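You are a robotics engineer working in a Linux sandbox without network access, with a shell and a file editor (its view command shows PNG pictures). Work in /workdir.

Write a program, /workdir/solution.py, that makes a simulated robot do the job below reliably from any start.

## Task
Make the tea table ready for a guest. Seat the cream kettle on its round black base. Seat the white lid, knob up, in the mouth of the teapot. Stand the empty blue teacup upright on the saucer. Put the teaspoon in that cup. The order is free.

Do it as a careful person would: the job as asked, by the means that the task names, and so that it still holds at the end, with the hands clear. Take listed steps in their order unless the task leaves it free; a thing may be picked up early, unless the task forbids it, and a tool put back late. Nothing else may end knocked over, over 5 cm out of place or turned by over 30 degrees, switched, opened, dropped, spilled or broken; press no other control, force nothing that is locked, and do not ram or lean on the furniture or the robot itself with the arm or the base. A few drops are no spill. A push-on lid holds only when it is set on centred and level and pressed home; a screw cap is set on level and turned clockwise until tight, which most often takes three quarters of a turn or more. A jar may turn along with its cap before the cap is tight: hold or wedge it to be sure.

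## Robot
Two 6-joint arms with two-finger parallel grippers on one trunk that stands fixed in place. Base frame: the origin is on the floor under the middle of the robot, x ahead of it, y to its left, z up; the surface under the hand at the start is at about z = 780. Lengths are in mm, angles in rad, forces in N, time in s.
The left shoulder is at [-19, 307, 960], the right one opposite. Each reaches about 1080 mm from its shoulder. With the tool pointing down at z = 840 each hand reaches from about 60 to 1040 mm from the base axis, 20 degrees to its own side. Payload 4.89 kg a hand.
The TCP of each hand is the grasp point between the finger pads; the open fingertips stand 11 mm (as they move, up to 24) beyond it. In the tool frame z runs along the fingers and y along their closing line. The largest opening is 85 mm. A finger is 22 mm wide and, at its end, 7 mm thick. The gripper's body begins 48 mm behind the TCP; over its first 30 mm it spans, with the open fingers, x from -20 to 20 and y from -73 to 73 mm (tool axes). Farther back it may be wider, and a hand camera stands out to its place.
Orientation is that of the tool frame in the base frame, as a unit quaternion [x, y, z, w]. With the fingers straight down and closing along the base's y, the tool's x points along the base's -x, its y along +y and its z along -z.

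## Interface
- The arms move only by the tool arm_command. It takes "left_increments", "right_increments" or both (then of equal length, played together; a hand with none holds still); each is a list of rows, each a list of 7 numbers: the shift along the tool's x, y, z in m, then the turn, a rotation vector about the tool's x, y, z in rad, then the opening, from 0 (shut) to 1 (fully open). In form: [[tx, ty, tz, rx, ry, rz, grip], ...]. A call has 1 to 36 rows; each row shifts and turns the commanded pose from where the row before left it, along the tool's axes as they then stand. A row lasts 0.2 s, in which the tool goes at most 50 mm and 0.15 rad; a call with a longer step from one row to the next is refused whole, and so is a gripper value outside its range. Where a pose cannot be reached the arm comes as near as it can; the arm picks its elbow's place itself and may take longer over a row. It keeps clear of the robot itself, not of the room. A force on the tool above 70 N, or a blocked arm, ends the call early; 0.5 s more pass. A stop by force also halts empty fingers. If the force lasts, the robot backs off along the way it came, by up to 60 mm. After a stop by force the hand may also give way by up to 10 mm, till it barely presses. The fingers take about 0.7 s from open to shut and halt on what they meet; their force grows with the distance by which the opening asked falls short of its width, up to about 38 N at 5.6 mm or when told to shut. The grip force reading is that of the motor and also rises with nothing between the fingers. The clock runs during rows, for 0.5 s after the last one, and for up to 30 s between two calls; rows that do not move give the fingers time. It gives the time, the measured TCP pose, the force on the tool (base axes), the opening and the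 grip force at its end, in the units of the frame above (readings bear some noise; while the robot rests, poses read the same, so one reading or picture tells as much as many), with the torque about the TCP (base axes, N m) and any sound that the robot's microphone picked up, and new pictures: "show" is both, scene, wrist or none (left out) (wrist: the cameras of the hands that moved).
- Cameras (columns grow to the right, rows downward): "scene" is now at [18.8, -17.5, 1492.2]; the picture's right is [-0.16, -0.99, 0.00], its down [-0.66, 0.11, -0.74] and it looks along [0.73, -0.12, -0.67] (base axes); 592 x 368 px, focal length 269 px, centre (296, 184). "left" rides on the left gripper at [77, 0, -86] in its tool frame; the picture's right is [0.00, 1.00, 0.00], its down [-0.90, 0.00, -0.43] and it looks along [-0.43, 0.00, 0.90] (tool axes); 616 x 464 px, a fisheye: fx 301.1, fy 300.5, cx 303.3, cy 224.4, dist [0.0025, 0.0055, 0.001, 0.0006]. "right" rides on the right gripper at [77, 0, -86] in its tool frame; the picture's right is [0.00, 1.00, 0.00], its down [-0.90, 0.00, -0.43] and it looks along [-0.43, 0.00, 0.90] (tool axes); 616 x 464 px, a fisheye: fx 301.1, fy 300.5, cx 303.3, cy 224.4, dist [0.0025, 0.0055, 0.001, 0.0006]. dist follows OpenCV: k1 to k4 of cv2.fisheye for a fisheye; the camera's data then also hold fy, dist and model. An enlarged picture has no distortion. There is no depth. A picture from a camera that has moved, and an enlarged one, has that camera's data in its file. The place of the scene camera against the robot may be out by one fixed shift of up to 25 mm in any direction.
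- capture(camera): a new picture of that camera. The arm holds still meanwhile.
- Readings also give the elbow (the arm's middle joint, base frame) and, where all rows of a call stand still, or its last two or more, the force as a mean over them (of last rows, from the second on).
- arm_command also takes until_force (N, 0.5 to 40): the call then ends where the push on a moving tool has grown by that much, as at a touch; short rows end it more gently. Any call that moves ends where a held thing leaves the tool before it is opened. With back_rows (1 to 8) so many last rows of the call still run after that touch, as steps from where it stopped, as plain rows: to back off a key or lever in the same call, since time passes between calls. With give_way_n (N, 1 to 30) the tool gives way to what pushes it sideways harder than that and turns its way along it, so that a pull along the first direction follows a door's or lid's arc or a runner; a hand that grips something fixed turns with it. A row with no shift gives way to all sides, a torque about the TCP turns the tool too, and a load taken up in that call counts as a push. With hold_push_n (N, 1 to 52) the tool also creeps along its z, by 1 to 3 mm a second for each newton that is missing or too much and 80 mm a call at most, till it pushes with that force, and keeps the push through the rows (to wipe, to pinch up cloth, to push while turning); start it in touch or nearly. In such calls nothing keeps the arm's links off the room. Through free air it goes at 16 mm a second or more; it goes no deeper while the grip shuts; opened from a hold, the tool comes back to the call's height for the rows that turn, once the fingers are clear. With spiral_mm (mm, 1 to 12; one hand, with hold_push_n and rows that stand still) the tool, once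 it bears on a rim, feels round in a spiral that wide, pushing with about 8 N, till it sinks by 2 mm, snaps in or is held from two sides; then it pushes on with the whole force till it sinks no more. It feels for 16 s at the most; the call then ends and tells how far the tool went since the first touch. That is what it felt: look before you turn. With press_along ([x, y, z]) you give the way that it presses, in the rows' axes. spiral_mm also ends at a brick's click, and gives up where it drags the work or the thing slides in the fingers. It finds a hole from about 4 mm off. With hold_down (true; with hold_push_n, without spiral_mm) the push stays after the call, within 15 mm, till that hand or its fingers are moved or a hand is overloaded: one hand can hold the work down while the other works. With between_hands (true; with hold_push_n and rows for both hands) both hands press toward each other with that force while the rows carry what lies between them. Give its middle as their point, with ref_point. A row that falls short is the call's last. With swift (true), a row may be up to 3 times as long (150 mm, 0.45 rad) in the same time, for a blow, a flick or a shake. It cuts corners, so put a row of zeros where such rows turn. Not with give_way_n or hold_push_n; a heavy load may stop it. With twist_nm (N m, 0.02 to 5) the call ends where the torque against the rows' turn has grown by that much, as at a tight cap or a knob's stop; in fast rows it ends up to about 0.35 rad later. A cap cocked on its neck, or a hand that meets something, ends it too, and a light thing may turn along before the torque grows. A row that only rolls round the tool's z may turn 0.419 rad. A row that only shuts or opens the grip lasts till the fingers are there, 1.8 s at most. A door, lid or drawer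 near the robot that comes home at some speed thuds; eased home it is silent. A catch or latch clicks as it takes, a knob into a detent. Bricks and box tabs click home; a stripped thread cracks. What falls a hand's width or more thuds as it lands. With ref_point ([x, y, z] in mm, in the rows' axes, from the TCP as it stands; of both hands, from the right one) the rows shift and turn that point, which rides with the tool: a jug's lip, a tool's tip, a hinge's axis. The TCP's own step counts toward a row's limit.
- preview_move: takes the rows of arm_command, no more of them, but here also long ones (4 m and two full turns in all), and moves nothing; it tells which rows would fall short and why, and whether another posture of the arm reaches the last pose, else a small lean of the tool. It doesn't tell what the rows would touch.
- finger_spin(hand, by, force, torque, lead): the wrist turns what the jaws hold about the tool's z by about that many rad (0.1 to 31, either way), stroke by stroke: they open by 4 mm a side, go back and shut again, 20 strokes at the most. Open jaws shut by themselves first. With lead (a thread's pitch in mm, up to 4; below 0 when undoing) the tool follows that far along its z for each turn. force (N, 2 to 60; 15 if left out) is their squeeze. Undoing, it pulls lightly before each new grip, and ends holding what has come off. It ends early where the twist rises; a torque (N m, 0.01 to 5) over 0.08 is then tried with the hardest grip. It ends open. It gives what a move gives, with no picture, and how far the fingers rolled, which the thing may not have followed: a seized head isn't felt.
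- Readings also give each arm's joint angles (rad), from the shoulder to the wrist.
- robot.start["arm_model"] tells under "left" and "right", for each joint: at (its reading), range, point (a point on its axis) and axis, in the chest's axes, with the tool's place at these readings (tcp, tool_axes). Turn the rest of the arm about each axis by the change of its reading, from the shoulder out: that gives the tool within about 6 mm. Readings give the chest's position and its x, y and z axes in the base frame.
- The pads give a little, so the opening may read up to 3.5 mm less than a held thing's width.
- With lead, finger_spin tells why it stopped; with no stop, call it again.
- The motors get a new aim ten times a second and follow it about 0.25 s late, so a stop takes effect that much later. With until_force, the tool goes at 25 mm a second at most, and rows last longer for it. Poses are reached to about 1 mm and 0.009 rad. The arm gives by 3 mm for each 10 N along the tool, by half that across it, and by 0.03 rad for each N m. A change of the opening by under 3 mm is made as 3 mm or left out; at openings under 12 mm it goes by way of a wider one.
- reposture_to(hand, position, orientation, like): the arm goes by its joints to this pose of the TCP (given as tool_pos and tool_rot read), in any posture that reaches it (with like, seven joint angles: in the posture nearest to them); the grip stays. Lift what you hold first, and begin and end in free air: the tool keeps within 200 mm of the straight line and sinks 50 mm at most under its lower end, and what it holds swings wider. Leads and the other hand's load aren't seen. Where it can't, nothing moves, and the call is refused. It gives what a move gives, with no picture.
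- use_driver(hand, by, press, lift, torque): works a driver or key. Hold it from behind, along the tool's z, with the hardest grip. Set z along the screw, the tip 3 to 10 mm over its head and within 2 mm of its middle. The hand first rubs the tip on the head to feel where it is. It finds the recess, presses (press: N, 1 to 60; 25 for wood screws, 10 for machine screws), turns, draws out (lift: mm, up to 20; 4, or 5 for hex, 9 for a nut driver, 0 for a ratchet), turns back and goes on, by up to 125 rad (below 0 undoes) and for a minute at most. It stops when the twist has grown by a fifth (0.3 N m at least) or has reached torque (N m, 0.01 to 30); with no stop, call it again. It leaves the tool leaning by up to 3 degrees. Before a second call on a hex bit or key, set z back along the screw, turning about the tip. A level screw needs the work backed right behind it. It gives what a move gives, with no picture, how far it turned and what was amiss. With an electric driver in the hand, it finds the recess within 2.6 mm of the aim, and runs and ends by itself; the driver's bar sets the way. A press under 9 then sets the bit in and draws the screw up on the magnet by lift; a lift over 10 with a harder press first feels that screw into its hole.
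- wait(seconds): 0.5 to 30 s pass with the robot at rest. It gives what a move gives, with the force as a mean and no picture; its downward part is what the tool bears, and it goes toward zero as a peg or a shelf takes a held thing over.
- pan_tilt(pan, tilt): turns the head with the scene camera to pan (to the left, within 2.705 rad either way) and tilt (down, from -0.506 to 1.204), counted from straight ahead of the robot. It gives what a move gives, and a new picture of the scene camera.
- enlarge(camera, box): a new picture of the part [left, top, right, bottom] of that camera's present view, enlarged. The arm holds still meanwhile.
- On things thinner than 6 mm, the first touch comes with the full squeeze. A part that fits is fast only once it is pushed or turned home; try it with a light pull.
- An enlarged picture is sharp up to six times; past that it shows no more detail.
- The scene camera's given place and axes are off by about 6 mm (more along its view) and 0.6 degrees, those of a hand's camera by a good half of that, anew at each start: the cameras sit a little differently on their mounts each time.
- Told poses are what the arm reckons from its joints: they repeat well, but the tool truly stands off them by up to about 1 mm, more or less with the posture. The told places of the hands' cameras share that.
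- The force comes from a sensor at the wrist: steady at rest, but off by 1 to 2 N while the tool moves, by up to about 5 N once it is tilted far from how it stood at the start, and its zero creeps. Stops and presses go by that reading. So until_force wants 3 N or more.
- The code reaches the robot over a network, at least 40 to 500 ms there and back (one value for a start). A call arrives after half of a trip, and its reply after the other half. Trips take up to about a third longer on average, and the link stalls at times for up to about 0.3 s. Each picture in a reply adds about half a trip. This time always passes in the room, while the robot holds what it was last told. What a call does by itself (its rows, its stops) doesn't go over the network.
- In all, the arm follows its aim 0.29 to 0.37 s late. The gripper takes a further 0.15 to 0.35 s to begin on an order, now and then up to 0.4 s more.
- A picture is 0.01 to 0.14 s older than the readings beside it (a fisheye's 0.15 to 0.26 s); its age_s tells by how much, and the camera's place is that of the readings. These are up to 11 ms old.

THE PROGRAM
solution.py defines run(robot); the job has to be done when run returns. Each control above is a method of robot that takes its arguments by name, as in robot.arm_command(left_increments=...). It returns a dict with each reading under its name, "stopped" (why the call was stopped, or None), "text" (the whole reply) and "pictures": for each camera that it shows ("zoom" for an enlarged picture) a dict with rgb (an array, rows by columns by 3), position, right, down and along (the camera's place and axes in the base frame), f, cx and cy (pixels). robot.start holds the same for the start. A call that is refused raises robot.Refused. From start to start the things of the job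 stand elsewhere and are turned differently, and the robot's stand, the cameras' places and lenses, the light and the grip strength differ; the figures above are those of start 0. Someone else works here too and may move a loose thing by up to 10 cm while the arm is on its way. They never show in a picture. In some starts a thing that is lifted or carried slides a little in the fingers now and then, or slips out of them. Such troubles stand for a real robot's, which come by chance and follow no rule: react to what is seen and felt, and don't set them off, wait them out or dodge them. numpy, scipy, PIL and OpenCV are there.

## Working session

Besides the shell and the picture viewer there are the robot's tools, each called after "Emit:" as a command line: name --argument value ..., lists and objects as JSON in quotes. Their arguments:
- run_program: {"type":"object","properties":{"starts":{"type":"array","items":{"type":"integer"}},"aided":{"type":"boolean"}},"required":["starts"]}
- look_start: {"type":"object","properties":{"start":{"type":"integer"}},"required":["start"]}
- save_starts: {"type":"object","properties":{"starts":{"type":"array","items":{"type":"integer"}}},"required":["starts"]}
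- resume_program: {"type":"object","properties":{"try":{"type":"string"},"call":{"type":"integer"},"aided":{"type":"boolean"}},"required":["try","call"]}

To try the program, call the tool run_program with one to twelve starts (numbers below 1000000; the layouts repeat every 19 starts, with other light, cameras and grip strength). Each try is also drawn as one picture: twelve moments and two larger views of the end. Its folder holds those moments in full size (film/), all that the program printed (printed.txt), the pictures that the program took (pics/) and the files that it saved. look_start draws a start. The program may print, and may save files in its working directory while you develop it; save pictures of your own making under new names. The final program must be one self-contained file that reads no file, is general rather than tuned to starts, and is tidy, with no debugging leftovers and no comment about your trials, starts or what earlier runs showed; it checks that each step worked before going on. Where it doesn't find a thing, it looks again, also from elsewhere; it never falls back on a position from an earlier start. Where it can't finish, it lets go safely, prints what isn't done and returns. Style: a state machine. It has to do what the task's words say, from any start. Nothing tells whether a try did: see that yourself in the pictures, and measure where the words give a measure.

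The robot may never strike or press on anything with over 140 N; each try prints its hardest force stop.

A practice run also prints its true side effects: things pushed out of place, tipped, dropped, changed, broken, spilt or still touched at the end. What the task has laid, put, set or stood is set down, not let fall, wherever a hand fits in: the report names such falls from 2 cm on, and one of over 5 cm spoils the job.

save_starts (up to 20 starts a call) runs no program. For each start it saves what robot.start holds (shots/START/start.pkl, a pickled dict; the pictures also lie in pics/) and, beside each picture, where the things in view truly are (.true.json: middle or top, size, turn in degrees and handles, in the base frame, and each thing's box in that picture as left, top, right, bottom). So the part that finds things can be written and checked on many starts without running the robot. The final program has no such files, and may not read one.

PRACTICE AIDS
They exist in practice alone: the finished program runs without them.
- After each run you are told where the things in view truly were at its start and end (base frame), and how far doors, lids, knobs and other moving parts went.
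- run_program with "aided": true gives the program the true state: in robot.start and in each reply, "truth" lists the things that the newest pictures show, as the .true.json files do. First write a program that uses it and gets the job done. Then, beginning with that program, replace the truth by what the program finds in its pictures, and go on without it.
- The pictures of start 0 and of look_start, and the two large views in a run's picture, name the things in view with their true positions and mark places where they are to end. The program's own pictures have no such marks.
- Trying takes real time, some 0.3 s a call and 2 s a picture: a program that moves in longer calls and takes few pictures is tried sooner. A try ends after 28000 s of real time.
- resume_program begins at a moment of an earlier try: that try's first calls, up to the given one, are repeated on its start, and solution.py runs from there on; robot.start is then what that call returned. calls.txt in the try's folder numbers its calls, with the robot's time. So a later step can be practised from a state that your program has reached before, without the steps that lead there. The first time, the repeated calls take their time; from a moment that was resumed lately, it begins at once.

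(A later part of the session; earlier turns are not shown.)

Emit:
run_program --starts '[328,329,330,331,332,333,334,335,336,337,338,339]'

```text
start 328: the program ran to its end; ended at 327 s after 186 calls; force stops 0; side effects: none; picture: runs/041_start328/film.png
truly, at the start (base frame, mm): kettle middle [895.0, -533.0, 938.0], turned -99.0 degrees; kettle base middle [1136.0, -400.0, 851.0], turned -148.0 degrees; teapot lid middle [948.0, -186.0, 860.0], turned -174.0 degrees; teapot middle [817.0, 23.0, 899.0], turned 120.0 degrees; floral teacup middle [626.0, -336.0, 868.0], turned -142.0 degrees; floral saucer middle [608.0, -74.0, 849.0], turned -51.0 degrees; teaspoon middle [710.0, -187.0, 847.0], turned 45.0 degrees; floral teacup middle [534.0, 48.0, 868.0], turned 45.0 degrees; milk jug middle [640.0, 125.0, 890.0], turned 45.0 degrees
truly, at the end (base frame, mm): kettle middle [1105.0, -391.0, 954.0], turned 165.0 degrees; kettle base middle [1136.0, -400.0, 851.0], turned -148.0 degrees; teapot lid middle [816.0, 27.0, 969.0], turned -174.0 degrees; teapot middle [817.0, 23.0, 899.0], turned 120.0 degrees; floral teacup middle [602.0, -82.0, 873.0], turned -131.0 degrees; floral saucer middle [608.0, -74.0, 849.0], turned -51.0 degrees; teaspoon middle [610.0, -107.0, 896.0], turned 93.0 degrees; floral teacup middle [916.0, -637.0, 1448.0], turned -136.0 degrees; floral teacup middle [534.0, 48.0, 868.0], turned 45.0 degrees; milk jug middle [640.0, 125.0, 890.0], turned 45.0 degrees; tea tin middle [805.0, -745.0, 1471.0], turned -134.0 degrees
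truly, parts that move: kettle lid turns from 0 (shut) to 82 (open) degrees: -0 at the start, -0 to -0 on the way, -0 at the end; kettle switch turns from 0 (shut) to 14 (open) degrees: -0 at the start, -0 to -0 on the way, 0 at the end; Q key slides from 0 (shut) to 6 (open) mm: -0 at the start, -0 to -0 on the way, -0 at the end; A key slides from 0 (shut) to 6 (open) mm: -0 at the start, -0 to -0 on the way, -0 at the end; Z key slides from 0 (shut) to 6 (open) mm: -0 at the start, -0 to -0 on the way, -0 at the end; W key slides from 0 (shut) to 6 (open) mm: -0 at the start, -0 to -0 on the way, -0 at the end; S key slides from 0 (shut) to 6 (open) mm: -0 at the start, -0 to -0 on the way, -0 at the end; X key slides from 0 (shut) to 6 (open) mm: -0 at the start, -0 to -0 on the way, -0 at the end

start 329: the program ran to its end; ended at 317 s after 186 calls; force stops 0; side effects: none; picture: runs/041_start329/film.png
truly, at the start (base frame, mm): kettle middle [815.0, -501.0, 938.0], turned -132.0 degrees; kettle base middle [1055.0, -253.0, 851.0], turned 18.0 degrees; teapot lid middle [766.0, -326.0, 860.0], turned 80.0 degrees; teapot middle [798.0, 28.0, 899.0], turned 161.0 degrees; floral teacup middle [644.0, -288.0, 868.0], turned 45.0 degrees; floral saucer middle [474.0, -175.0, 849.0], turned -174.0 degrees; teaspoon middle [699.0, -176.0, 847.0], turned 45.0 degrees; floral teacup middle [524.0, 58.0, 868.0], turned 45.0 degrees; milk jug middle [630.0, 136.0, 890.0], turned 45.0 degrees; kettle lid middle [835.0, -480.0, 1039.0], turned to -0.0 degrees (shut 0.0, open 82.0); kettle switch middle [727.0, -455.0, 862.0], turned to -0.0 degrees (shut 0.0, open 14.0); Q key middle [419.0, -654.0, 841.0], slid to -0.0 (shut 0.0,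 open 6.0); W key middle [404.0, -669.0, 841.0], slid to -0.0 (shut 0.0, open 6.0); A key middle [397.0, -644.0, 833.0], slid to -0.0 (shut 0.0, open 6.0); E key middle [389.0, -684.0, 841.0], slid to -0.0 (shut 0.0, open 6.0); S key middle [382.0, -658.0, 833.0], slid to -0.0 (shut 0.0, open 6.0)
truly, at the end (base frame, mm): kettle middle [1023.0, -254.0, 954.0], turned 179.0 degrees; kettle base middle [1055.0, -253.0, 851.0], turned 18.0 degrees; teapot lid middle [795.0, 29.0, 969.0], turned 91.0 degrees; teapot middle [797.0, 29.0, 899.0], turned 160.0 degrees; floral teacup middle [482.0, -166.0, 873.0], turned 46.0 degrees; floral saucer middle [474.0, -175.0, 849.0], turned -174.0 degrees; teaspoon middle [452.0, -201.0, 896.0], turned 48.0 degrees; floral teacup middle [916.0, -637.0, 1448.0], turned -136.0 degrees; floral teacup middle [524.0, 58.0, 868.0], turned 45.0 degrees; milk jug middle [630.0, 136.0, 890.0], turned 45.0 degrees; tea tin middle [805.0, -745.0, 1471.0], turned -134.0 degrees
truly, parts that move: kettle lid turns from 0 (shut) to 82 (open) degrees: -0 at the start, -0 to -0 on the way, -0 at the end; kettle switch turns from 0 (shut) to 14 (open) degrees: -0 at the start, -0 to -0 on the way, 0 at the end; Q key slides from 0 (shut) to 6 (open) mm: -0 at the start, -0 to -0 on the way, -0 at the end; W key slides from 0 (shut) to 6 (open) mm: -0 at the start, -0 to -0 on the way, -0 at the end; A key slides from 0 (shut) to 6 (open) mm: -0 at the start, -0 to -0 on the way, -0 at the end; E key slides from 0 (shut) to 6 (open) mm: -0 at the start, -0 to -0 on the way, -0 at the end; S key slides from 0 (shut) to 6 (open) mm: -0 at the start, -0 to -0 on the way, -0 at the end; Z key slides from 0 (shut) to 6 (open) mm: -0 at the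 start, -0 to -0 on the way, -0 at the end

start 330: the program ran to its end; ended at 372 s after 173 calls; force stops 0; side effects: none; picture: runs/041_start330/film.png
truly, at the start (base frame, mm): kettle middle [1046.0, 268.0, 938.0], turned -167.0 degrees; kettle base middle [1062.0, 598.0, 851.0], turned -105.0 degrees; teapot lid middle [832.0, 318.0, 860.0], turned -104.0 degrees; teapot middle [854.0, 601.0, 899.0], turned -95.0 degrees; floral teacup middle [691.0, 237.0, 868.0], turned 115.0 degrees; floral saucer middle [447.0, 269.0, 849.0], turned 63.0 degrees; teaspoon middle [618.0, 443.0, 847.0], turned -180.0 degrees; floral teacup middle [308.0, 462.0, 868.0], turned 90.0 degrees; milk jug middle [328.0, 591.0, 890.0], turned 90.0 degrees; Z key middle [713.0, -132.0, 825.0], slid to -0.0 (shut 0.0, open 6.0); A key middle [736.0, -124.0, 833.0], slid to -0.0 (shut 0.0, open 6.0); X key middle [713.0, -153.0, 825.0], slid to -0.0 (shut 0.0, open 6.0); S key middle [736.0, -145.0, 833.0], slid to -0.0 (shut 0.0, open 6.0); Q key middle [759.0, -116.0, 841.0], slid to -0.0 (shut 0.0, open 6.0); C key middle [713.0, -174.0, 825.0], slid to -0.0 (shut 0.0, open 6.0); W key middle [759.0, -137.0, 841.0], slid to -0.0 (shut 0.0, open 6.0)
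truly, at the end (base frame, mm): kettle middle [1039.0, 576.0, 954.0], turned -135.0 degrees; kettle base middle [1062.0, 598.0, 851.0], turned -105.0 degrees; teapot lid middle [854.0, 597.0, 969.0], turned -63.0 degrees; teapot middle [854.0, 601.0, 899.0], turned -95.0 degrees; floral teacup middle [441.0, 279.0, 873.0], turned 123.0 degrees; floral saucer middle [447.0, 269.0, 849.0], turned 63.0 degrees; teaspoon middle [480.0, 278.0, 896.0], turned -165.0 degrees
truly, parts that move: Z key slides from 0 (shut) to 6 (open) mm: -0 at the start, -0 to -0 on the way, -0 at the end; A key slides from 0 (shut) to 6 (open) mm: -0 at the start, -0 to -0 on the way, -0 at the end; X key slides from 0 (shut) to 6 (open) mm: -0 at the start, -0 to -0 on the way, -0 at the end; S key slides from 0 (shut) to 6 (open) mm: -0 at the start, -0 to -0 on the way, -0 at the end; Q key slides from 0 (shut) to 6 (open) mm: -0 at the start, -0 to -0 on the way, -0 at the end; C key slides from 0 (shut) to 6 (open) mm: -0 at the start, -0 to -0 on the way, -0 at the end; W key slides from 0 (shut) to 6 (open) mm: -0 at the start, -0 to -0 on the way, -0 at the end; kettle lid turns from 0 (shut) to 82 (open) degrees: -0 at the start, -0 to -0 on the way, -0 at the end

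start 331: the program ran to its end; ended at 398 s after 230 calls; force stops 0; side effects: none; picture: runs/041_start331/film.png
truly, at the start (base frame, mm): kettle middle [876.0, -549.0, 938.0], turned 59.0 degrees; kettle base middle [1090.0, -304.0, 851.0], turned -177.0 degrees; teapot lid middle [830.0, -234.0, 860.0], turned 164.0 degrees; teapot middle [923.0, -68.0, 899.0], turned -45.0 degrees; floral teacup middle [621.0, -338.0, 868.0], turned -77.0 degrees; floral saucer middle [653.0, -65.0, 849.0], turned -124.0 degrees; teaspoon middle [795.0, -138.0, 847.0], turned 45.0 degrees; Q key middle [419.0, -654.0, 841.0], slid to -0.0 (shut 0.0, open 6.0); A key middle [397.0, -644.0, 833.0], slid to -0.0 (shut 0.0, open 6.0); Z key middle [375.0, -633.0, 825.0], slid to -0.0 (shut 0.0, open 6.0); W key middle [404.0, -669.0, 841.0], slid to -0.0 (shut 0.0, open 6.0); S key middle [382.0, -658.0, 833.0], slid to -0.0 (shut 0.0, open 6.0); X key middle [360.0, -648.0, 825.0], slid to -0.0 (shut 0.0, open 6.0); E key middle [389.0, -684.0, 841.0], slid to -0.0 (shut 0.0, open 6.0); D key middle [368.0, -673.0, 833.0], slid to -0.0 (shut 0.0, open 6.0); floral teacup middle [620.0, 97.0, 868.0], turned 45.0 degrees
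truly, at the end (base frame, mm): kettle middle [1058.0, -297.0, 954.0], turned 164.0 degrees; kettle base middle [1090.0, -304.0, 851.0], turned -177.0 degrees; teapot lid middle [926.0, -70.0, 969.0], turned 164.0 degrees; teapot middle [923.0, -68.0, 899.0], turned -45.0 degrees; floral teacup middle [655.0, -76.0, 873.0], turned -77.0 degrees; floral saucer middle [653.0, -65.0, 849.0], turned -124.0 degrees; teaspoon middle [626.0, -86.0, 896.0], turned 41.0 degrees; floral teacup middle [916.0, -637.0, 1448.0], turned -136.0 degrees; floral teacup middle [620.0, 97.0, 868.0], turned 45.0 degrees; tea tin middle [805.0, -745.0, 1471.0], turned -134.0 degrees
truly, parts that move: Q key slides from 0 (shut) to 6 (open) mm: -0 at the start, -0 to -0 on the way, -0 at the end; A key slides from 0 (shut) to 6 (open) mm: -0 at the start, -0 to -0 on the way, -0 at the end; Z key slides from 0 (shut) to 6 (open) mm: -0 at the start, -0 to -0 on the way, -0 at the end; W key slides from 0 (shut) to 6 (open) mm: -0 at the start, -0 to -0 on the way, -0 at the end; S key slides from 0 (shut) to 6 (open) mm: -0 at the start, -0 to -0 on the way, -0 at the end; X key slides from 0 (shut) to 6 (open) mm: -0 at the start, -0 to -0 on the way, -0 at the end; E key slides from 0 (shut) to 6 (open) mm: -0 at the start, -0 to -0 on the way, -0 at the end; D key slides from 0 (shut) to 6 (open) mm: -0 at the start, -0 to -0 on the way, -0 at the end
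survey: the pictures of the table do not agree
survey: the pictures of the table do not agree

start 332: the program ran to its end; ended at 332 s after 189 calls; force stops 0; side effects: none; picture: runs/041_start332/film.png
truly, at the start (base frame, mm): kettle middle [874.0, -471.0, 938.0], turned 43.0 degrees; kettle base middle [1100.0, -288.0, 851.0], turned -45.0 degrees; teapot lid middle [885.0, -235.0, 860.0], turned 137.0 degrees; teapot middle [938.0, -63.0, 899.0], turned 129.0 degrees; floral teacup middle [599.0, -263.0, 868.0], turned -40.0 degrees; floral saucer middle [427.0, -115.0, 849.0], turned 85.0 degrees; teaspoon middle [715.0, -173.0, 847.0], turned -145.0 degrees; kettle lid middle [853.0, -490.0, 1039.0], turned to -0.0 degrees (shut 0.0, open 82.0); Q key middle [419.0, -654.0, 841.0], slid to -0.0 (shut 0.0, open 6.0); A key middle [397.0, -643.0, 833.0], slid to -0.0 (shut 0.0, open 6.0); floral teacup middle [612.0, 89.0, 868.0], turned 45.0 degrees; W key middle [404.0, -669.0, 841.0], slid to -0.0 (shut 0.0, open 6.0); Z key middle [375.0, -633.0, 825.0], slid to -0.0 (shut 0.0, open 6.0); S key middle [383.0, -658.0, 833.0], slid to -0.0 (shut 0.0, open 6.0); E key middle [390.0, -684.0, 841.0], slid to -0.0 (shut 0.0, open 6.0); X key middle [361.0, -648.0, 825.0], slid to -0.0 (shut 0.0, open 6.0)
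truly, at the end (base frame, mm): kettle middle [1072.0, -280.0, 954.0], turned 165.0 degrees; kettle base middle [1100.0, -289.0, 851.0], turned -45.0 degrees; teapot lid middle [938.0, -62.0, 969.0], turned 152.0 degrees; teapot middle [938.0, -63.0, 899.0], turned 129.0 degrees; floral teacup middle [437.0, -120.0, 873.0], turned -31.0 degrees; floral saucer middle [427.0, -115.0, 849.0], turned 85.0 degrees; teaspoon middle [458.0, -95.0, 898.0], turned -150.0 degrees; floral teacup middle [916.0, -637.0, 1448.0], turned -136.0 degrees; floral teacup middle [612.0, 89.0, 868.0], turned 45.0 degrees; tea tin middle [805.0, -745.0, 1471.0], turned -134.0 degrees
truly, parts that move: kettle lid turns from 0 (shut) to 82 (open) degrees: -0 at the start, -0 to -0 on the way, -0 at the end; Q key slides from 0 (shut) to 6 (open) mm: -0 at the start, -0 to -0 on the way, -0 at the end; A key slides from 0 (shut) to 6 (open) mm: -0 at the start, -0 to -0 on the way, -0 at the end; W key slides from 0 (shut) to 6 (open) mm: -0 at the start, -0 to -0 on the way, -0 at the end; Z key slides from 0 (shut) to 6 (open) mm: -0 at the start, -0 to -0 on the way, -0 at the end; S key slides from 0 (shut) to 6 (open) mm: -0 at the start, -0 to -0 on the way, -0 at the end; E key slides from 0 (shut) to 6 (open) mm: -0 at the start, -0 to -0 on the way, -0 at the end; X key slides from 0 (shut) to 6 (open) mm: -0 at the start, -0 to -0 on the way, -0 at the end

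start 333: the program ran to its end; ended at 338 s after 167 calls; force stops 0; side effects: none; picture: runs/041_start333/film.png
truly, at the start (base frame, mm): kettle middle [905.0, -604.0, 938.0], turned 131.0 degrees; kettle base middle [1061.0, -280.0, 851.0], turned -147.0 degrees; teapot lid middle [778.0, -422.0, 860.0], turned 110.0 degrees; teapot middle [885.0, -85.0, 899.0], turned -171.0 degrees; floral teacup middle [648.0, -360.0, 868.0], turned -44.0 degrees; floral saucer middle [529.0, -204.0, 849.0], turned 111.0 degrees; teaspoon middle [704.0, -181.0, 847.0], turned -35.0 degrees; floral teacup middle [511.0, -12.0, 868.0], turned 45.0 degrees; milk jug middle [617.0, 65.0, 890.0], turned 45.0 degrees; Q key middle [419.0, -654.0, 841.0], slid to -0.0 (shut 0.0, open 6.0); A key middle [397.0, -644.0, 833.0], slid to -0.0 (shut 0.0, open 6.0); W key middle [404.0, -669.0, 841.0], slid to -0.0 (shut 0.0, open 6.0); Z key middle [375.0, -633.0, 825.0], slid to -0.0 (shut 0.0, open 6.0); S key middle [382.0, -658.0, 833.0], slid to -0.0 (shut 0.0, open 6.0); E key middle [389.0, -684.0, 841.0], slid to -0.0 (shut 0.0, open 6.0); X key middle [360.0, -648.0, 825.0], slid to -0.0 (shut 0.0, open 6.0)
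truly, at the end (base frame, mm): kettle middle [1029.0, -271.0, 954.0], turned 165.0 degrees; kettle base middle [1061.0, -280.0, 851.0], turned -147.0 degrees; teapot lid middle [882.0, -85.0, 969.0], turned 114.0 degrees; teapot middle [885.0, -85.0, 899.0], turned -171.0 degrees; floral teacup middle [536.0, -213.0, 873.0], turned -48.0 degrees; floral saucer middle [529.0, -204.0, 849.0], turned 111.0 degrees; teaspoon middle [500.0, -186.0, 896.0], turned -32.0 degrees; floral teacup middle [916.0, -637.0, 1448.0], turned -136.0 degrees; milk jug middle [617.0, 65.0, 890.0], turned 45.0 degrees; tea tin middle [805.0, -745.0, 1471.0], turned -134.0 degrees; floral teacup middle [511.0, -12.0, 868.0], turned 45.0 degrees
truly, parts that move: Q key slides from 0 (shut) to 6 (open) mm: -0 at the start, -0 to -0 on the way, -0 at the end; A key slides from 0 (shut) to 6 (open) mm: -0 at the start, -0 to -0 on the way, -0 at the end; W key slides from 0 (shut) to 6 (open) mm: -0 at the start, -0 to -0 on the way, -0 at the end; Z key slides from 0 (shut) to 6 (open) mm: -0 at the start, -0 to -0 on the way, -0 at the end; S key slides from 0 (shut) to 6 (open) mm: -0 at the start, -0 to -0 on the way, -0 at the end; E key slides from 0 (shut) to 6 (open) mm: -0 at the start, -0 to -0 on the way, -0 at the end; X key slides from 0 (shut) to 6 (open) mm: -0 at the start, -0 to -0 on the way, -0 at the end; D key slides from 0 (shut) to 6 (open) mm: -0 at the start, -0 to -0 on the way, -0 at the end

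start 334: the program ran to its end; ended at 351 s after 179 calls; force stops 0; side effects: none; picture: runs/041_start334/film.png
truly, at the start (base frame, mm): kettle middle [983.0, -530.0, 938.0], turned 168.0 degrees; kettle base middle [1138.0, -337.0, 851.0], turned 51.0 degrees; teapot lid middle [901.0, -277.0, 860.0], turned 13.0 degrees; teapot middle [930.0, -61.0, 899.0], turned -45.0 degrees; floral teacup middle [752.0, -329.0, 868.0], turned 8.0 degrees; floral saucer middle [489.0, -47.0, 849.0], turned 67.0 degrees; teaspoon middle [820.0, -139.0, 847.0], turned 167.0 degrees; floral teacup middle [627.0, 104.0, 868.0], turned 45.0 degrees; milk jug middle [733.0, 181.0, 890.0], turned 45.0 degrees; Q key middle [419.0, -654.0, 841.0], slid to -0.0 (shut 0.0, open 6.0); A key middle [397.0, -644.0, 833.0], slid to -0.0 (shut 0.0, open 6.0); Z key middle [375.0, -633.0, 825.0], slid to -0.0 (shut 0.0, open 6.0); W key middle [404.0, -669.0, 841.0], slid to -0.0 (shut 0.0, open 6.0); S key middle [382.0, -658.0, 833.0], slid to -0.0 (shut 0.0, open 6.0); X key middle [360.0, -648.0, 825.0], slid to -0.0 (shut 0.0, open 6.0); E key middle [389.0, -684.0, 841.0], slid to -0.0 (shut 0.0, open 6.0)
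truly, at the end (base frame, mm): kettle middle [1106.0, -328.0, 954.0], turned 165.0 degrees; kettle base middle [1138.0, -337.0, 851.0], turned 51.0 degrees; teapot lid middle [933.0, -63.0, 969.0], turned 13.0 degrees; teapot middle [930.0, -61.0, 899.0], turned -45.0 degrees; floral teacup middle [499.0, -44.0, 873.0], turned 16.0 degrees; floral saucer middle [489.0, -47.0, 849.0], turned 67.0 degrees; teaspoon middle [517.0, -64.0, 896.0], turned 152.0 degrees; floral teacup middle [916.0, -637.0, 1448.0], turned -136.0 degrees; floral teacup middle [627.0, 104.0, 868.0], turned 45.0 degrees; tea tin middle [805.0, -745.0, 1471.0], turned -134.0 degrees
truly, parts that move: Q key slides from 0 (shut) to 6 (open) mm: -0 at the start, -0 to -0 on the way, -0 at the end; A key slides from 0 (shut) to 6 (open) mm: -0 at the start, -0 to -0 on the way, -0 at the end; Z key slides from 0 (shut) to 6 (open) mm: -0 at the start, -0 to -0 on the way, -0 at the end; W key slides from 0 (shut) to 6 (open) mm: -0 at the start, -0 to -0 on the way, -0 at the end; S key slides from 0 (shut) to 6 (open) mm: -0 at the start, -0 to -0 on the way, -0 at the end; X key slides from 0 (shut) to 6 (open) mm: -0 at the start, -0 to -0 on the way, -0 at the end; E key slides from 0 (shut) to 6 (open) mm: -0 at the start, -0 to -0 on the way, -0 at the end; D key slides from 0 (shut) to 6 (open) mm: -0 at the start, -0 to -0 on the way, -0 at the end

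start 335: the program ran to its end; ended at 558 s after 287 calls; force stops 1, the hardest at 70 N; side effects: none; picture: runs/041_start335/film.png
truly, at the start (base frame, mm): kettle middle [904.0, -597.0, 938.0], turned 45.0 degrees; kettle base middle [1018.0, -351.0, 851.0], turned 117.0 degrees; teapot lid middle [776.0, -509.0, 860.0], turned 144.0 degrees; teapot middle [889.0, -37.0, 899.0], turned 129.0 degrees; floral teacup middle [598.0, -346.0, 868.0], turned -54.0 degrees; floral saucer middle [486.0, -202.0, 849.0], turned 122.0 degrees; teaspoon middle [834.0, -237.0, 847.0], turned -133.0 degrees; floral teacup middle [511.0, -12.0, 868.0], turned 45.0 degrees; Q key middle [419.0, -654.0, 841.0], slid to -0.0 (shut 0.0, open 6.0); A key middle [397.0, -644.0, 833.0], slid to -0.0 (shut 0.0, open 6.0); Z key middle [375.0, -633.0, 825.0], slid to -0.0 (shut 0.0, open 6.0); milk jug middle [617.0, 65.0, 890.0], turned 45.0 degrees; W key middle [404.0, -669.0, 841.0], slid to -0.0 (shut 0.0, open 6.0); S key middle [382.0, -658.0, 833.0], slid to -0.0 (shut 0.0, open 6.0); X key middle [360.0, -648.0, 825.0], slid to -0.0 (shut 0.0, open 6.0); E key middle [389.0, -684.0, 841.0], slid to -0.0 (shut 0.0, open 6.0)
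truly, at the end (base frame, mm): kettle middle [989.0, -334.0, 954.0], turned 149.0 degrees; kettle base middle [1018.0, -351.0, 851.0], turned 117.0 degrees; teapot lid middle [887.0, -34.0, 969.0], turned 158.0 degrees; teapot middle [889.0, -37.0, 899.0], turned 129.0 degrees; floral teacup middle [493.0, -210.0, 873.0], turned -46.0 degrees; floral saucer middle [486.0, -202.0, 849.0], turned 122.0 degrees; teaspoon middle [508.0, -178.0, 896.0], turned -133.0 degrees; floral teacup middle [916.0, -637.0, 1448.0], turned -136.0 degrees; kettle lid middle [1013.0, -349.0, 1055.0], turned to -0.0 degrees (shut 0.0, open 82.0); milk jug middle [617.0, 65.0, 890.0], turned 45.0 degrees; tea tin middle [805.0, -745.0, 1471.0], turned -134.0 degrees; floral teacup middle [511.0, -12.0, 868.0], turned 45.0 degrees
truly, parts that move: Q key slides from 0 (shut) to 6 (open) mm: -0 at the start, -0 to -0 on the way, -0 at the end; A key slides from 0 (shut) to 6 (open) mm: -0 at the start, -0 to -0 on the way, -0 at the end; Z key slides from 0 (shut) to 6 (open) mm: -0 at the start, -0 to -0 on the way, -0 at the end; W key slides from 0 (shut) to 6 (open) mm: -0 at the start, -0 to -0 on the way, -0 at the end; S key slides from 0 (shut) to 6 (open) mm: -0 at the start, -0 to -0 on the way, -0 at the end; X key slides from 0 (shut) to 6 (open) mm: -0 at the start, -0 to -0 on the way, -0 at the end; E key slides from 0 (shut) to 6 (open) mm: -0 at the start, -0 to -0 on the way, -0 at the end; D key slides from 0 (shut) to 6 (open) mm: -0 at the start, -0 to -0 on the way, -0 at the end
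carry: a move was cut short (stopped in row 8 (right hand): the held thing left the tool; the commanded pose is now the measured one)
carry: the kettle is not seen in the fingers
carry: the kettle is not seen in the fingers
put_down: the fingers caught on something as they left

start 336: the program ran to its end; ended at 329 s after 170 calls; force stops 0; side effects: none; picture: runs/041_start336/film.png
truly, at the start (base frame, mm): kettle middle [937.0, -562.0, 938.0], turned -178.0 degrees; kettle base middle [1101.0, -316.0, 851.0], turned 111.0 degrees; teapot lid middle [789.0, -417.0, 860.0], turned 119.0 degrees; teapot middle [900.0, -52.0, 899.0], turned 130.0 degrees; floral teacup middle [629.0, -351.0, 868.0], turned -63.0 degrees; floral saucer middle [519.0, -154.0, 849.0], turned -12.0 degrees; teaspoon middle [862.0, -221.0, 847.0], turned -12.0 degrees; floral teacup middle [568.0, 45.0, 868.0], turned 45.0 degrees; Q key middle [419.0, -654.0, 841.0], slid to -0.0 (shut 0.0, open 6.0); A key middle [397.0, -643.0, 833.0], slid to -0.0 (shut 0.0, open 6.0); W key middle [404.0, -669.0, 841.0], slid to -0.0 (shut 0.0, open 6.0); Z key middle [375.0, -633.0, 825.0], slid to -0.0 (shut 0.0, open 6.0); S key middle [383.0, -658.0, 833.0], slid to -0.0 (shut 0.0, open 6.0); E key middle [390.0, -684.0, 841.0], slid to -0.0 (shut 0.0, open 6.0); X key middle [361.0, -648.0, 825.0], slid to -0.0 (shut 0.0, open 6.0); D key middle [368.0, -673.0, 833.0], slid to -0.0 (shut 0.0, open 6.0)
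truly, at the end (base frame, mm): kettle middle [1068.0, -316.0, 954.0], turned -179.0 degrees; kettle base middle [1101.0, -316.0, 851.0], turned 111.0 degrees; teapot lid middle [896.0, -48.0, 969.0], turned 129.0 degrees; teapot middle [900.0, -52.0, 899.0], turned 130.0 degrees; floral teacup middle [523.0, -165.0, 873.0], turned -61.0 degrees; floral saucer middle [519.0, -154.0, 849.0], turned -12.0 degrees; teaspoon middle [486.0, -141.0, 896.0], turned -20.0 degrees; floral teacup middle [916.0, -637.0, 1448.0], turned -136.0 degrees; floral teacup middle [568.0, 45.0, 868.0], turned 45.0 degrees; tea tin middle [805.0, -745.0, 1471.0], turned -134.0 degrees; milk jug middle [674.0, 123.0, 890.0], turned 45.0 degrees
truly, parts that move: Q key slides from 0 (shut) to 6 (open) mm: -0 at the start, -0 to -0 on the way, -0 at the end; A key slides from 0 (shut) to 6 (open) mm: -0 at the start, -0 to -0 on the way, -0 at the end; W key slides from 0 (shut) to 6 (open) mm: -0 at the start, -0 to -0 on the way, -0 at the end; Z key slides from 0 (shut) to 6 (open) mm: -0 at the start, -0 to -0 on the way, -0 at the end; S key slides from 0 (shut) to 6 (open) mm: -0 at the start, -0 to -0 on the way, -0 at the end; E key slides from 0 (shut) to 6 (open) mm: -0 at the start, -0 to -0 on the way, -0 at the end; X key slides from 0 (shut) to 6 (open) mm: -0 at the start, -0 to -0 on the way, -0 at the end; D key slides from 0 (shut) to 6 (open) mm: -0 at the start, -0 to -0 on the way, -0 at the end

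start 337: the program ran to its end; ended at 541 s after 288 calls; force stops 0; side effects: none; picture: runs/041_start337/film.png
truly, at the start (base frame, mm): kettle middle [908.0, -547.0, 938.0], turned -37.0 degrees; kettle base middle [1123.0, -328.0, 851.0], turned -27.0 degrees; teapot lid middle [846.0, -312.0, 860.0], turned 99.0 degrees; teapot middle [907.0, -84.0, 899.0], turned -45.0 degrees; floral teacup middle [652.0, -262.0, 868.0], turned -46.0 degrees; floral saucer middle [513.0, -66.0, 849.0], turned -110.0 degrees; teaspoon middle [722.0, 20.0, 847.0], turned 21.0 degrees; floral teacup middle [604.0, 80.0, 868.0], turned 45.0 degrees; kettle lid middle [886.0, -530.0, 1039.0], turned to -0.0 degrees (shut 0.0, open 82.0); milk jug middle [710.0, 158.0, 890.0], turned 45.0 degrees; Q key middle [419.0, -654.0, 841.0], slid to -0.0 (shut 0.0, open 6.0); W key middle [404.0, -669.0, 841.0], slid to -0.0 (shut 0.0, open 6.0); A key middle [397.0, -644.0, 833.0], slid to -0.0 (shut 0.0, open 6.0); E key middle [389.0, -684.0, 841.0], slid to -0.0 (shut 0.0, open 6.0); S key middle [382.0, -658.0, 833.0], slid to -0.0 (shut 0.0, open 6.0); Z key middle [375.0, -633.0, 825.0], slid to -0.0 (shut 0.0, open 6.0)
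truly, at the end (base frame, mm): kettle middle [1090.0, -320.0, 954.0], turned 164.0 degrees; kettle base middle [1123.0, -328.0, 851.0], turned -27.0 degrees; teapot lid middle [911.0, -86.0, 969.0], turned 105.0 degrees; teapot middle [907.0, -84.0, 899.0], turned -45.0 degrees; floral teacup middle [520.0, -73.0, 873.0], turned -46.0 degrees; floral saucer middle [513.0, -66.0, 849.0], turned -110.0 degrees; teaspoon middle [512.0, -99.0, 896.0], turned 90.0 degrees; floral teacup middle [916.0, -637.0, 1448.0], turned -136.0 degrees; floral teacup middle [604.0, 80.0, 868.0], turned 45.0 degrees; tea tin middle [805.0, -745.0, 1471.0], turned -134.0 degrees
truly, parts that move: kettle lid turns from 0 (shut) to 82 (open) degrees: -0 at the start, -0 to -0 on the way, -0 at the end; Q key slides from 0 (shut) to 6 (open) mm: -0 at the start, -0 to -0 on the way, -0 at the end; W key slides from 0 (shut) to 6 (open) mm: -0 at the start, -0 to -0 on the way, -0 at the end; A key slides from 0 (shut) to 6 (open) mm: -0 at the start, -0 to -0 on the way, -0 at the end; E key slides from 0 (shut) to 6 (open) mm: -0 at the start, -0 to -0 on the way, -0 at the end; S key slides from 0 (shut) to 6 (open) mm: -0 at the start, -0 to -0 on the way, -0 at the end; Z key slides from 0 (shut) to 6 (open) mm: -0 at the start, -0 to -0 on the way, -0 at the end; D key slides from 0 (shut) to 6 (open) mm: -0 at the start, -0 to -0 on the way, -0 at the end
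carry: no clear way to the cup
carry: the kettle is not seen in the fingers

start 338: the program ran to its end; ended at 730 s after 340 calls; force stops 0; side effects: none; picture: runs/041_start338/film.png
truly, at the start (base frame, mm): kettle middle [905.0, -558.0, 938.0], turned -70.0 degrees; kettle base middle [1090.0, -280.0, 851.0], turned -48.0 degrees; teapot lid middle [780.0, -394.0, 860.0], turned -144.0 degrees; teapot middle [917.0, -39.0, 899.0], turned -41.0 degrees; floral teacup middle [678.0, -317.0, 868.0], turned 57.0 degrees; floral saucer middle [419.0, -85.0, 849.0], turned -108.0 degrees; teaspoon middle [643.0, -194.0, 847.0], turned -142.0 degrees; floral teacup middle [599.0, 75.0, 868.0], turned 45.0 degrees; Q key middle [419.0, -654.0, 841.0], slid to -0.0 (shut 0.0, open 6.0); A key middle [397.0, -644.0, 833.0], slid to -0.0 (shut 0.0, open 6.0); Z key middle [375.0, -633.0, 825.0], slid to -0.0 (shut 0.0, open 6.0); W key middle [404.0, -669.0, 841.0], slid to -0.0 (shut 0.0, open 6.0); milk jug middle [705.0, 153.0, 890.0], turned 45.0 degrees; S key middle [382.0, -658.0, 833.0], slid to -0.0 (shut 0.0, open 6.0); X key middle [360.0, -648.0, 825.0], slid to -0.0 (shut 0.0, open 6.0); E key middle [389.0, -684.0, 841.0], slid to -0.0 (shut 0.0, open 6.0)
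truly, at the end (base frame, mm): kettle middle [1061.0, -272.0, 954.0], turned 164.0 degrees; kettle base middle [1090.0, -280.0, 851.0], turned -48.0 degrees; teapot lid middle [920.0, -41.0, 969.0], turned -144.0 degrees; teapot middle [917.0, -39.0, 899.0], turned -41.0 degrees; floral teacup middle [424.0, -75.0, 873.0], turned 61.0 degrees; floral saucer middle [419.0, -85.0, 849.0], turned -108.0 degrees; teaspoon middle [451.0, -76.0, 896.0], turned -166.0 degrees; yellow floral tea towel middle [383.0, 495.0, 1441.0], its own corners [[303.0, 527.0, 1331.0], [426.0, 439.0, 1323.0], [442.0, 448.0, 1336.0], [343.0, 542.0, 1327.0]], 18% lying open; floral teacup middle [916.0, -637.0, 1448.0], turned -136.0 degrees; floral teacup middle [599.0, 75.0, 868.0], turned 45.0 degrees; tea tin middle [805.0, -745.0, 1471.0], turned -134.0 degrees; milk jug middle [705.0, 153.0, 890.0], turned 45.0 degrees
truly, parts that move: Q key slides from 0 (shut) to 6 (open) mm: -0 at the start, -0 to -0 on the way, -0 at the end; A key slides from 0 (shut) to 6 (open) mm: -0 at the start, -0 to -0 on the way, -0 at the end; Z key slides from 0 (shut) to 6 (open) mm: -0 at the start, -0 to -0 on the way, -0 at the end; W key slides from 0 (shut) to 6 (open) mm: -0 at the start, -0 to -0 on the way, -0 at the end; S key slides from 0 (shut) to 6 (open) mm: -0 at the start, -0 to -0 on the way, -0 at the end; X key slides from 0 (shut) to 6 (open) mm: -0 at the start, -0 to -0 on the way, -0 at the end; E key slides from 0 (shut) to 6 (open) mm: -0 at the start, -0 to -0 on the way, -0 at the end; D key slides from 0 (shut) to 6 (open) mm: -0 at the start, -0 to -0 on the way, -0 at the end
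grasp: the fingers missed the spoon
carry: the kettle has left the fingers
carry: the kettle has slid in the fingers
carry: the kettle is not seen in the fingers
carry: the kettle has slid in the fingers
carry: the kettle has slid in the fingers
align: the kettle has slid in the fingers

start 339: the program ran to its end; ended at 350 s after 184 calls; force stops 0; side effects: none; picture: runs/041_start339/film.png
truly, at the start (base frame, mm): kettle middle [861.0, -500.0, 938.0], turned -35.0 degrees; kettle base middle [1115.0, -274.0, 851.0], turned 110.0 degrees; teapot lid middle [800.0, -233.0, 860.0], turned -22.0 degrees; teapot middle [806.0, -6.0, 899.0], turned -54.0 degrees; floral teacup middle [595.0, -298.0, 868.0], turned 94.0 degrees; floral saucer middle [602.0, -74.0, 849.0], turned 136.0 degrees; teaspoon middle [701.0, -178.0, 847.0], turned 45.0 degrees; floral teacup middle [526.0, 56.0, 868.0], turned 45.0 degrees; milk jug middle [632.0, 134.0, 890.0], turned 45.0 degrees; kettle lid middle [838.0, -483.0, 1039.0], turned to -0.0 degrees (shut 0.0, open 82.0)
truly, at the end (base frame, mm): kettle middle [1083.0, -266.0, 954.0], turned 165.0 degrees; kettle base middle [1115.0, -274.0, 851.0], turned 110.0 degrees; teapot lid middle [808.0, -10.0, 969.0], turned -17.0 degrees; teapot middle [806.0, -6.0, 899.0], turned -54.0 degrees; floral teacup middle [600.0, -64.0, 873.0], turned 92.0 degrees; floral saucer middle [602.0, -74.0, 849.0], turned 136.0 degrees; teaspoon middle [580.0, -103.0, 896.0], turned 52.0 degrees; floral teacup middle [916.0, -637.0, 1448.0], turned -136.0 degrees; floral teacup middle [526.0, 56.0, 868.0], turned 45.0 degrees; milk jug middle [632.0, 134.0, 890.0], turned 45.0 degrees; tea tin middle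 [805.0, -745.0, 1471.0], turned -134.0 degrees
truly, parts that move: kettle lid turns from 0 (shut) to 82 (open) degrees: -0 at the start, -0 to -0 on the way, -0 at the end; kettle switch turns from 0 (shut) to 14 (open) degrees: -0 at the start, -0 to -0 on the way, 0 at the end; Q key slides from 0 (shut) to 6 (open) mm: -0 at the start, -0 to -0 on the way, -0 at the end; A key slides from 0 (shut) to 6 (open) mm: -0 at the start, -0 to -0 on the way, -0 at the end; Z key slides from 0 (shut) to 6 (open) mm: -0 at the start, -0 to -0 on the way, -0 at the end; W key slides from 0 (shut) to 6 (open) mm: -0 at the start, -0 to -0 on the way, -0 at the end; S key slides from 0 (shut) to 6 (open) mm: -0 at the start, -0 to -0 on the way, -0 at the end; X key slides from 0 (shut) to 6 (open) mm: -0 at the start, -0 to -0 on the way, -0 at the end
```

```bash
cd /workdir; cat parts/30_calib.py; sed -n '/^class Picture/,/^class Table/p' parts/20_picture.py; sed -n '/^def find_table/,$p' parts/20_picture.py; ls runs/041_start331/pics | head -30 | tr '\n' ' '
```

```text
# ---------------------------------------------------------------- camera calibration

def match_specks(pictures, table):
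    """Specks of the table top found in two pictures: (picture, pixel, other picture, pixel) each."""
    spacing, patch, reach = 0.8, 11, 22
    points = table.grid(spacing)
    inside = table.inset(points) > 15
    maps = []
    for picture in pictures:
        pixels = picture.project(points)
        pink = (picture.read(picture.pinkness(), pixels) > 0.5).astype(np.uint8)
        bare = cv2.morphologyEx(pink, cv2.MORPH_CLOSE, np.ones((9, 9))) * (inside & picture.shows(points))
        bare = cv2.erode(bare, np.ones((2 * patch + 5,) * 2))
        bright = cv2.GaussianBlur(picture.read(picture.colour[..., 2].copy(), pixels), (0, 0), 1.0)
        maps.append((bright - cv2.GaussianBlur(bright, (0, 0), 5.0), bare))

    def summit(before, top, after):
        return 0.5 * (before - after) / (before - 2 * top + after)

    matches, wide = [], patch + reach
    for i, (detail, bare) in enumerate(maps):
        specks = cv2.goodFeaturesToTrack(detail, 70, 0.01, 15, mask=bare, blockSize=7)
        for column, row in ([] if specks is None else specks.reshape(-1, 2).astype(int)):
            if min(row, column, len(detail) - 1 - row, detail.shape[1] - 1 - column) < wide:
                continue
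            speck = detail[row - patch:row + patch + 1, column - patch:column + patch + 1]
            for j in range(i + 1, len(maps)):
                if not maps[j][1][row, column]:
                    continue
                window = maps[j][0][row - wide:row + wide + 1, column - wide:column + wide + 1]
                fit = cv2.matchTemplate(window, speck, cv2.TM_CCOEFF_NORMED)
                r, c = np.unravel_index(fit.argmax(), fit.shape)
                if fit[r, c] > 0.75 and 0 < min(r, c) and max(r, c) < 2 * reach:
                    step = (r - reach + summit(*fit[r - 1:r + 2, c]), c - reach + summit(*fit[r, c - 1:c + 2]))
                    there = points[row, column] + table.pose[:3, :2] @ step * spacing
                    matches.append((i, *pictures[i].project(points[row, column]), j, *pictures[j].project(there)))
    return np.array(matches).reshape(-1, 6)


def calibrate(pictures, table):
    """The shift and turn of a hand camera on its mount that make its pictures agree, or None."""
    matches = match_specks(pictures, table)
    if len(matches) < 40:
        return None
    spread = np.array([4, 4, 4, 0.006, 0.006, 0.006])

    def misfit(error):
        places = np.zeros((2, len(matches), 3))
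        for index, picture in enumerate(pictures):
            picture.correct(error * spread)
            for side, seen in enumerate((matches[:, :3], matches[:, 3:])):
                own = seen[:, 0] == index
                places[side, own] = picture.on_level(seen[own, 1:], TABLE_Z)
        return np.r_[(places[0] - places[1])[:, :2].ravel(), 0.5 * error]

    error = least_squares(misfit, np.zeros(6), loss="soft_l1", f_scale=0.7).x
    error = least_squares(misfit, error, loss="cauchy", f_scale=0.5).x
    return error * spread if np.median(np.abs(misfit(error))) < 0.8 else None


class Picture:
    """A picture with its camera. Colours are held as log(red/green), log(blue/green), log(green)."""

    def __init__(self, data, tool=None, opening=FULL_OPENING):
        self.data, self.tool, self.opening = data, tool, opening
        self.size = np.array(data["rgb"].shape[1::-1])
        self.smooth = cv2.GaussianBlur(data["rgb"].astype(np.float32), (0, 0), 0.8)
        log = np.log(self.smooth + 4)
        self.colour = np.dstack([log[..., 0] - log[..., 1], log[..., 2] - log[..., 1], log[..., 1]])
        self.table_colour = np.array([0.27, -0.13, 4.8], np.float32)
        self.layers = {}
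        self.correct(np.zeros(6))

    def correct(self, error):
        """Place the camera as told, plus a shift and a turn along its own axes."""
        told = np.column_stack([self.data[axis] for axis in ("right", "down", "along")])
        self.position = self.data["position"] + told @ error[:3]
        self.axes = told @ turn(error[3:])

    def project(self, points):
        local = (points - self.position) @ self.axes
        side, depth = local[..., :2], local[..., 2:]
        if self.data.get("model") == "fisheye":
            flat = unit(side) * np.arctan2(length(side)[..., None], depth)
        else:
            flat = side / np.maximum(depth, 1e-3)
        return flat * self.data["f"] + (self.data["cx"], self.data["cy"])

    def rays(self, pixels):
        """The rays of these pixels of an undistorted picture."""
        side = (pixels - np.array([self.data["cx"], self.data["cy"]])) / self.data["f"]
        return unit(side @ self.axes[:, :2].T + self.axes[:, 2])

    def on_level(self, pixels, z):
        rays = self.rays(pixels)
        return self.position + rays * ((z - self.position[2]) / rays[..., 2:])

    def read(self, layer, pixels):
        count = pixels.size // 2
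        grid = np.resize((pixels - 0.5).astype(np.float32), (count // 1000 + 1, 1000, 2))
        values = cv2.remap(layer, grid, None, cv2.INTER_LINEAR, borderMode=cv2.BORDER_REPLICATE)
        return values.reshape(-1, *layer.shape[2:])[:count].reshape(pixels.shape[:-1] + layer.shape[2:])

    def shows(self, points):
        """Which points lie in the picture, not hidden by the fingers."""
        pixels = self.project(points)
        seen = (pixels > 6).all(-1) & (pixels < self.size - 6).all(-1)
        if self.tool is None:
            return seen
        eye, local = (apply(np.linalg.inv(self.tool), p) for p in (self.position, points))
        rays, tip, free = local - eye, fingertip(self.opening) + 3, True
        for x, reach in ((22.0, -12.0), (-11.0, tip), (13.0, tip)):
            share = (x - eye[0]) / np.minimum(rays[..., 0], -1e-6)
            out, z = np.abs(eye[1] + share * rays[..., 1]) - self.opening / 2, eye[2] + share * rays[..., 2]
            free &= (share > 1) | (z > reach) | ((out < -3) & (z > -28))
        return seen & (free | ((out > 15 + 0.3 * (tip - z)) & (z > tip - 42)))

    def pinkness(self):
        """Per pixel, from 0 to 1: could this be the table top, in whatever light?"""
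        red, blue, bright = np.moveaxis(self.colour, -1, 0)
        return (ramp(red, 0.1, 0.17) * ramp(red, 0.48, 0.4) * ramp(red + blue, -0.02, 0.06)
                * ramp(blue, -0.3, -0.23) * ramp(bright, 3.7, 4.0))

    def balance(self, table):
        """Take the table's colour in this picture as the measure for all other colours."""
        points = table.grid(10.0).reshape(-1, 3)
        pixels = self.project(points[self.shows(points)])
        if len(pixels):
            pink = self.read(self.colour, pixels)[self.read(self.pinkness(), pixels) > 0.5]
            if len(pink) > 15:
                self.table_colour = np.median(pink, axis=0)

    def layer(self, colour):
        """Per pixel, from 0 to 1: how well it has this colour, and whether the room shows there."""
        if not self.layers:
            red, blue, bright = np.moveaxis(self.colour - self.table_colour, -1, 0)
            grey, slope = ramp(red, -0.06, -0.12), np.hypot(*np.gradient(bright + blue))
            layers = {
                "table": ramp(np.abs(red), 0.11, 0.06) * ramp(bright, -1.1, -0.8),
                "grey": grey,
                "pale": grey * ramp(bright, -0.6, -0.1),
                "shade": grey * ramp(bright, 0.0, -0.5),
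                "dark": ramp(bright, -0.5, -0.85) * ramp(red, 0.15, 0.05),
                "tea": ramp(red, 0.12, 0.25) * ramp(bright, -0.4, -0.8),
                "blue": spread_out(ramp(blue - red, 0.24, 0.32) * ramp(blue, 0.03, 0.08), 3),
                "flower": spread_out(ramp(np.abs(red), 0.12, 0.25), 6),
                "edge": spread_out(ramp(slope, 0.015, 0.04), 2)}
            pixels = level_grid((0, 0), self.size, 8, 0).transpose(1, 0, 2)[..., :2] + 4
            free = self.shows(self.position + 1000 * self.rays(pixels)).astype(np.float32)
            free = cv2.resize(free, None, fx=8, fy=8)[:self.size[1], :self.size[0]]
            self.layers = {name: np.dstack([layer * free, free]).astype(np.float32) for name, layer in layers.items()}
        return self.layers[colour]


def spread_out(layer, pixels):
    return cv2.blur(cv2.dilate(layer, np.ones((2 * pixels - 1,) * 2)), (pixels + 1,) * 2)


def ramp(value, zero, one):
    return np.clip((value - zero) / (one - zero), 0, 1)


def level_grid(low, high, spacing, z):
    x, y = np.meshgrid(np.arange(low[0], high[0], spacing), np.arange(low[1], high[1], spacing),
                       indexing="ij")
    return np.stack([x, y, np.full_like(x, z, float)], -1)


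class Table:
def find_table(pictures):
    """The rectangle of the table's size that is pink inside and not pink around it."""
    pinkness = [picture.pinkness() for picture in pictures]

    def search(x, y, yaws, reach, spacing):
        best = (-np.inf, None)
        inner = np.round(TABLE_SIZE / spacing / 2).astype(int) * 2 + 1
        outer = inner + 2 * int(60 / spacing)
        for yaw in yaws:
            points = Table(x, y, yaw).grid(spacing, reach + 60)
            vote, weight = 0, 1e-6
            for picture, pink in zip(pictures, pinkness):
                trust = picture.shows(points) * (0.1 if picture.tool is None else 1.0)
                vote = vote + trust * (picture.read(pink, picture.project(points)) - 0.3)
                weight = weight + trust
            vote = vote / np.maximum(weight, 0.25)
            inside, around = (cv2.boxFilter(vote, -1, tuple(size[::-1].tolist()), normalize=False,
                                            borderType=cv2.BORDER_CONSTANT) for size in (inner, outer))
            score = (2 * inside - around) / inner.prod()
            at = np.unravel_index(score.argmax(), score.shape)
            best = max(best, (score[at], (*points[at][:2], yaw)), key=lambda entry: entry[0])
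        return best

    _, (x, y, yaw) = search(700, 0, np.radians(np.arange(-90, 90, 5)), 800, 20.0)
    _, (x, y, yaw) = search(x, y, yaw + np.radians(np.arange(-6, 7, 1.5)), 60, 8.0)
    score, place = search(x, y, yaw + np.radians(np.arange(-1, 1.1, 0.5)), 20, 5.0)
    return Table(*place) if score > 0.08 else None


000_left.json 000_left.png 000_right.json 000_right.png 000_scene.json 000_scene.png 005_zoom.json 005_zoom.png 009_zoom.json 009_zoom.png 013_zoom.json 013_zoom.png 017_zoom.json 017_zoom.png 020_zoom.json 020_zoom.png 024_zoom.json 024_zoom.png 027_zoom.json 027_zoom.png 031_zoom.json 031_zoom.png 035_zoom.json 035_zoom.png 039_zoom.json 039_zoom.png 043_zoom.json 043_zoom.png 046_zoom.json 046_zoom.png 
```

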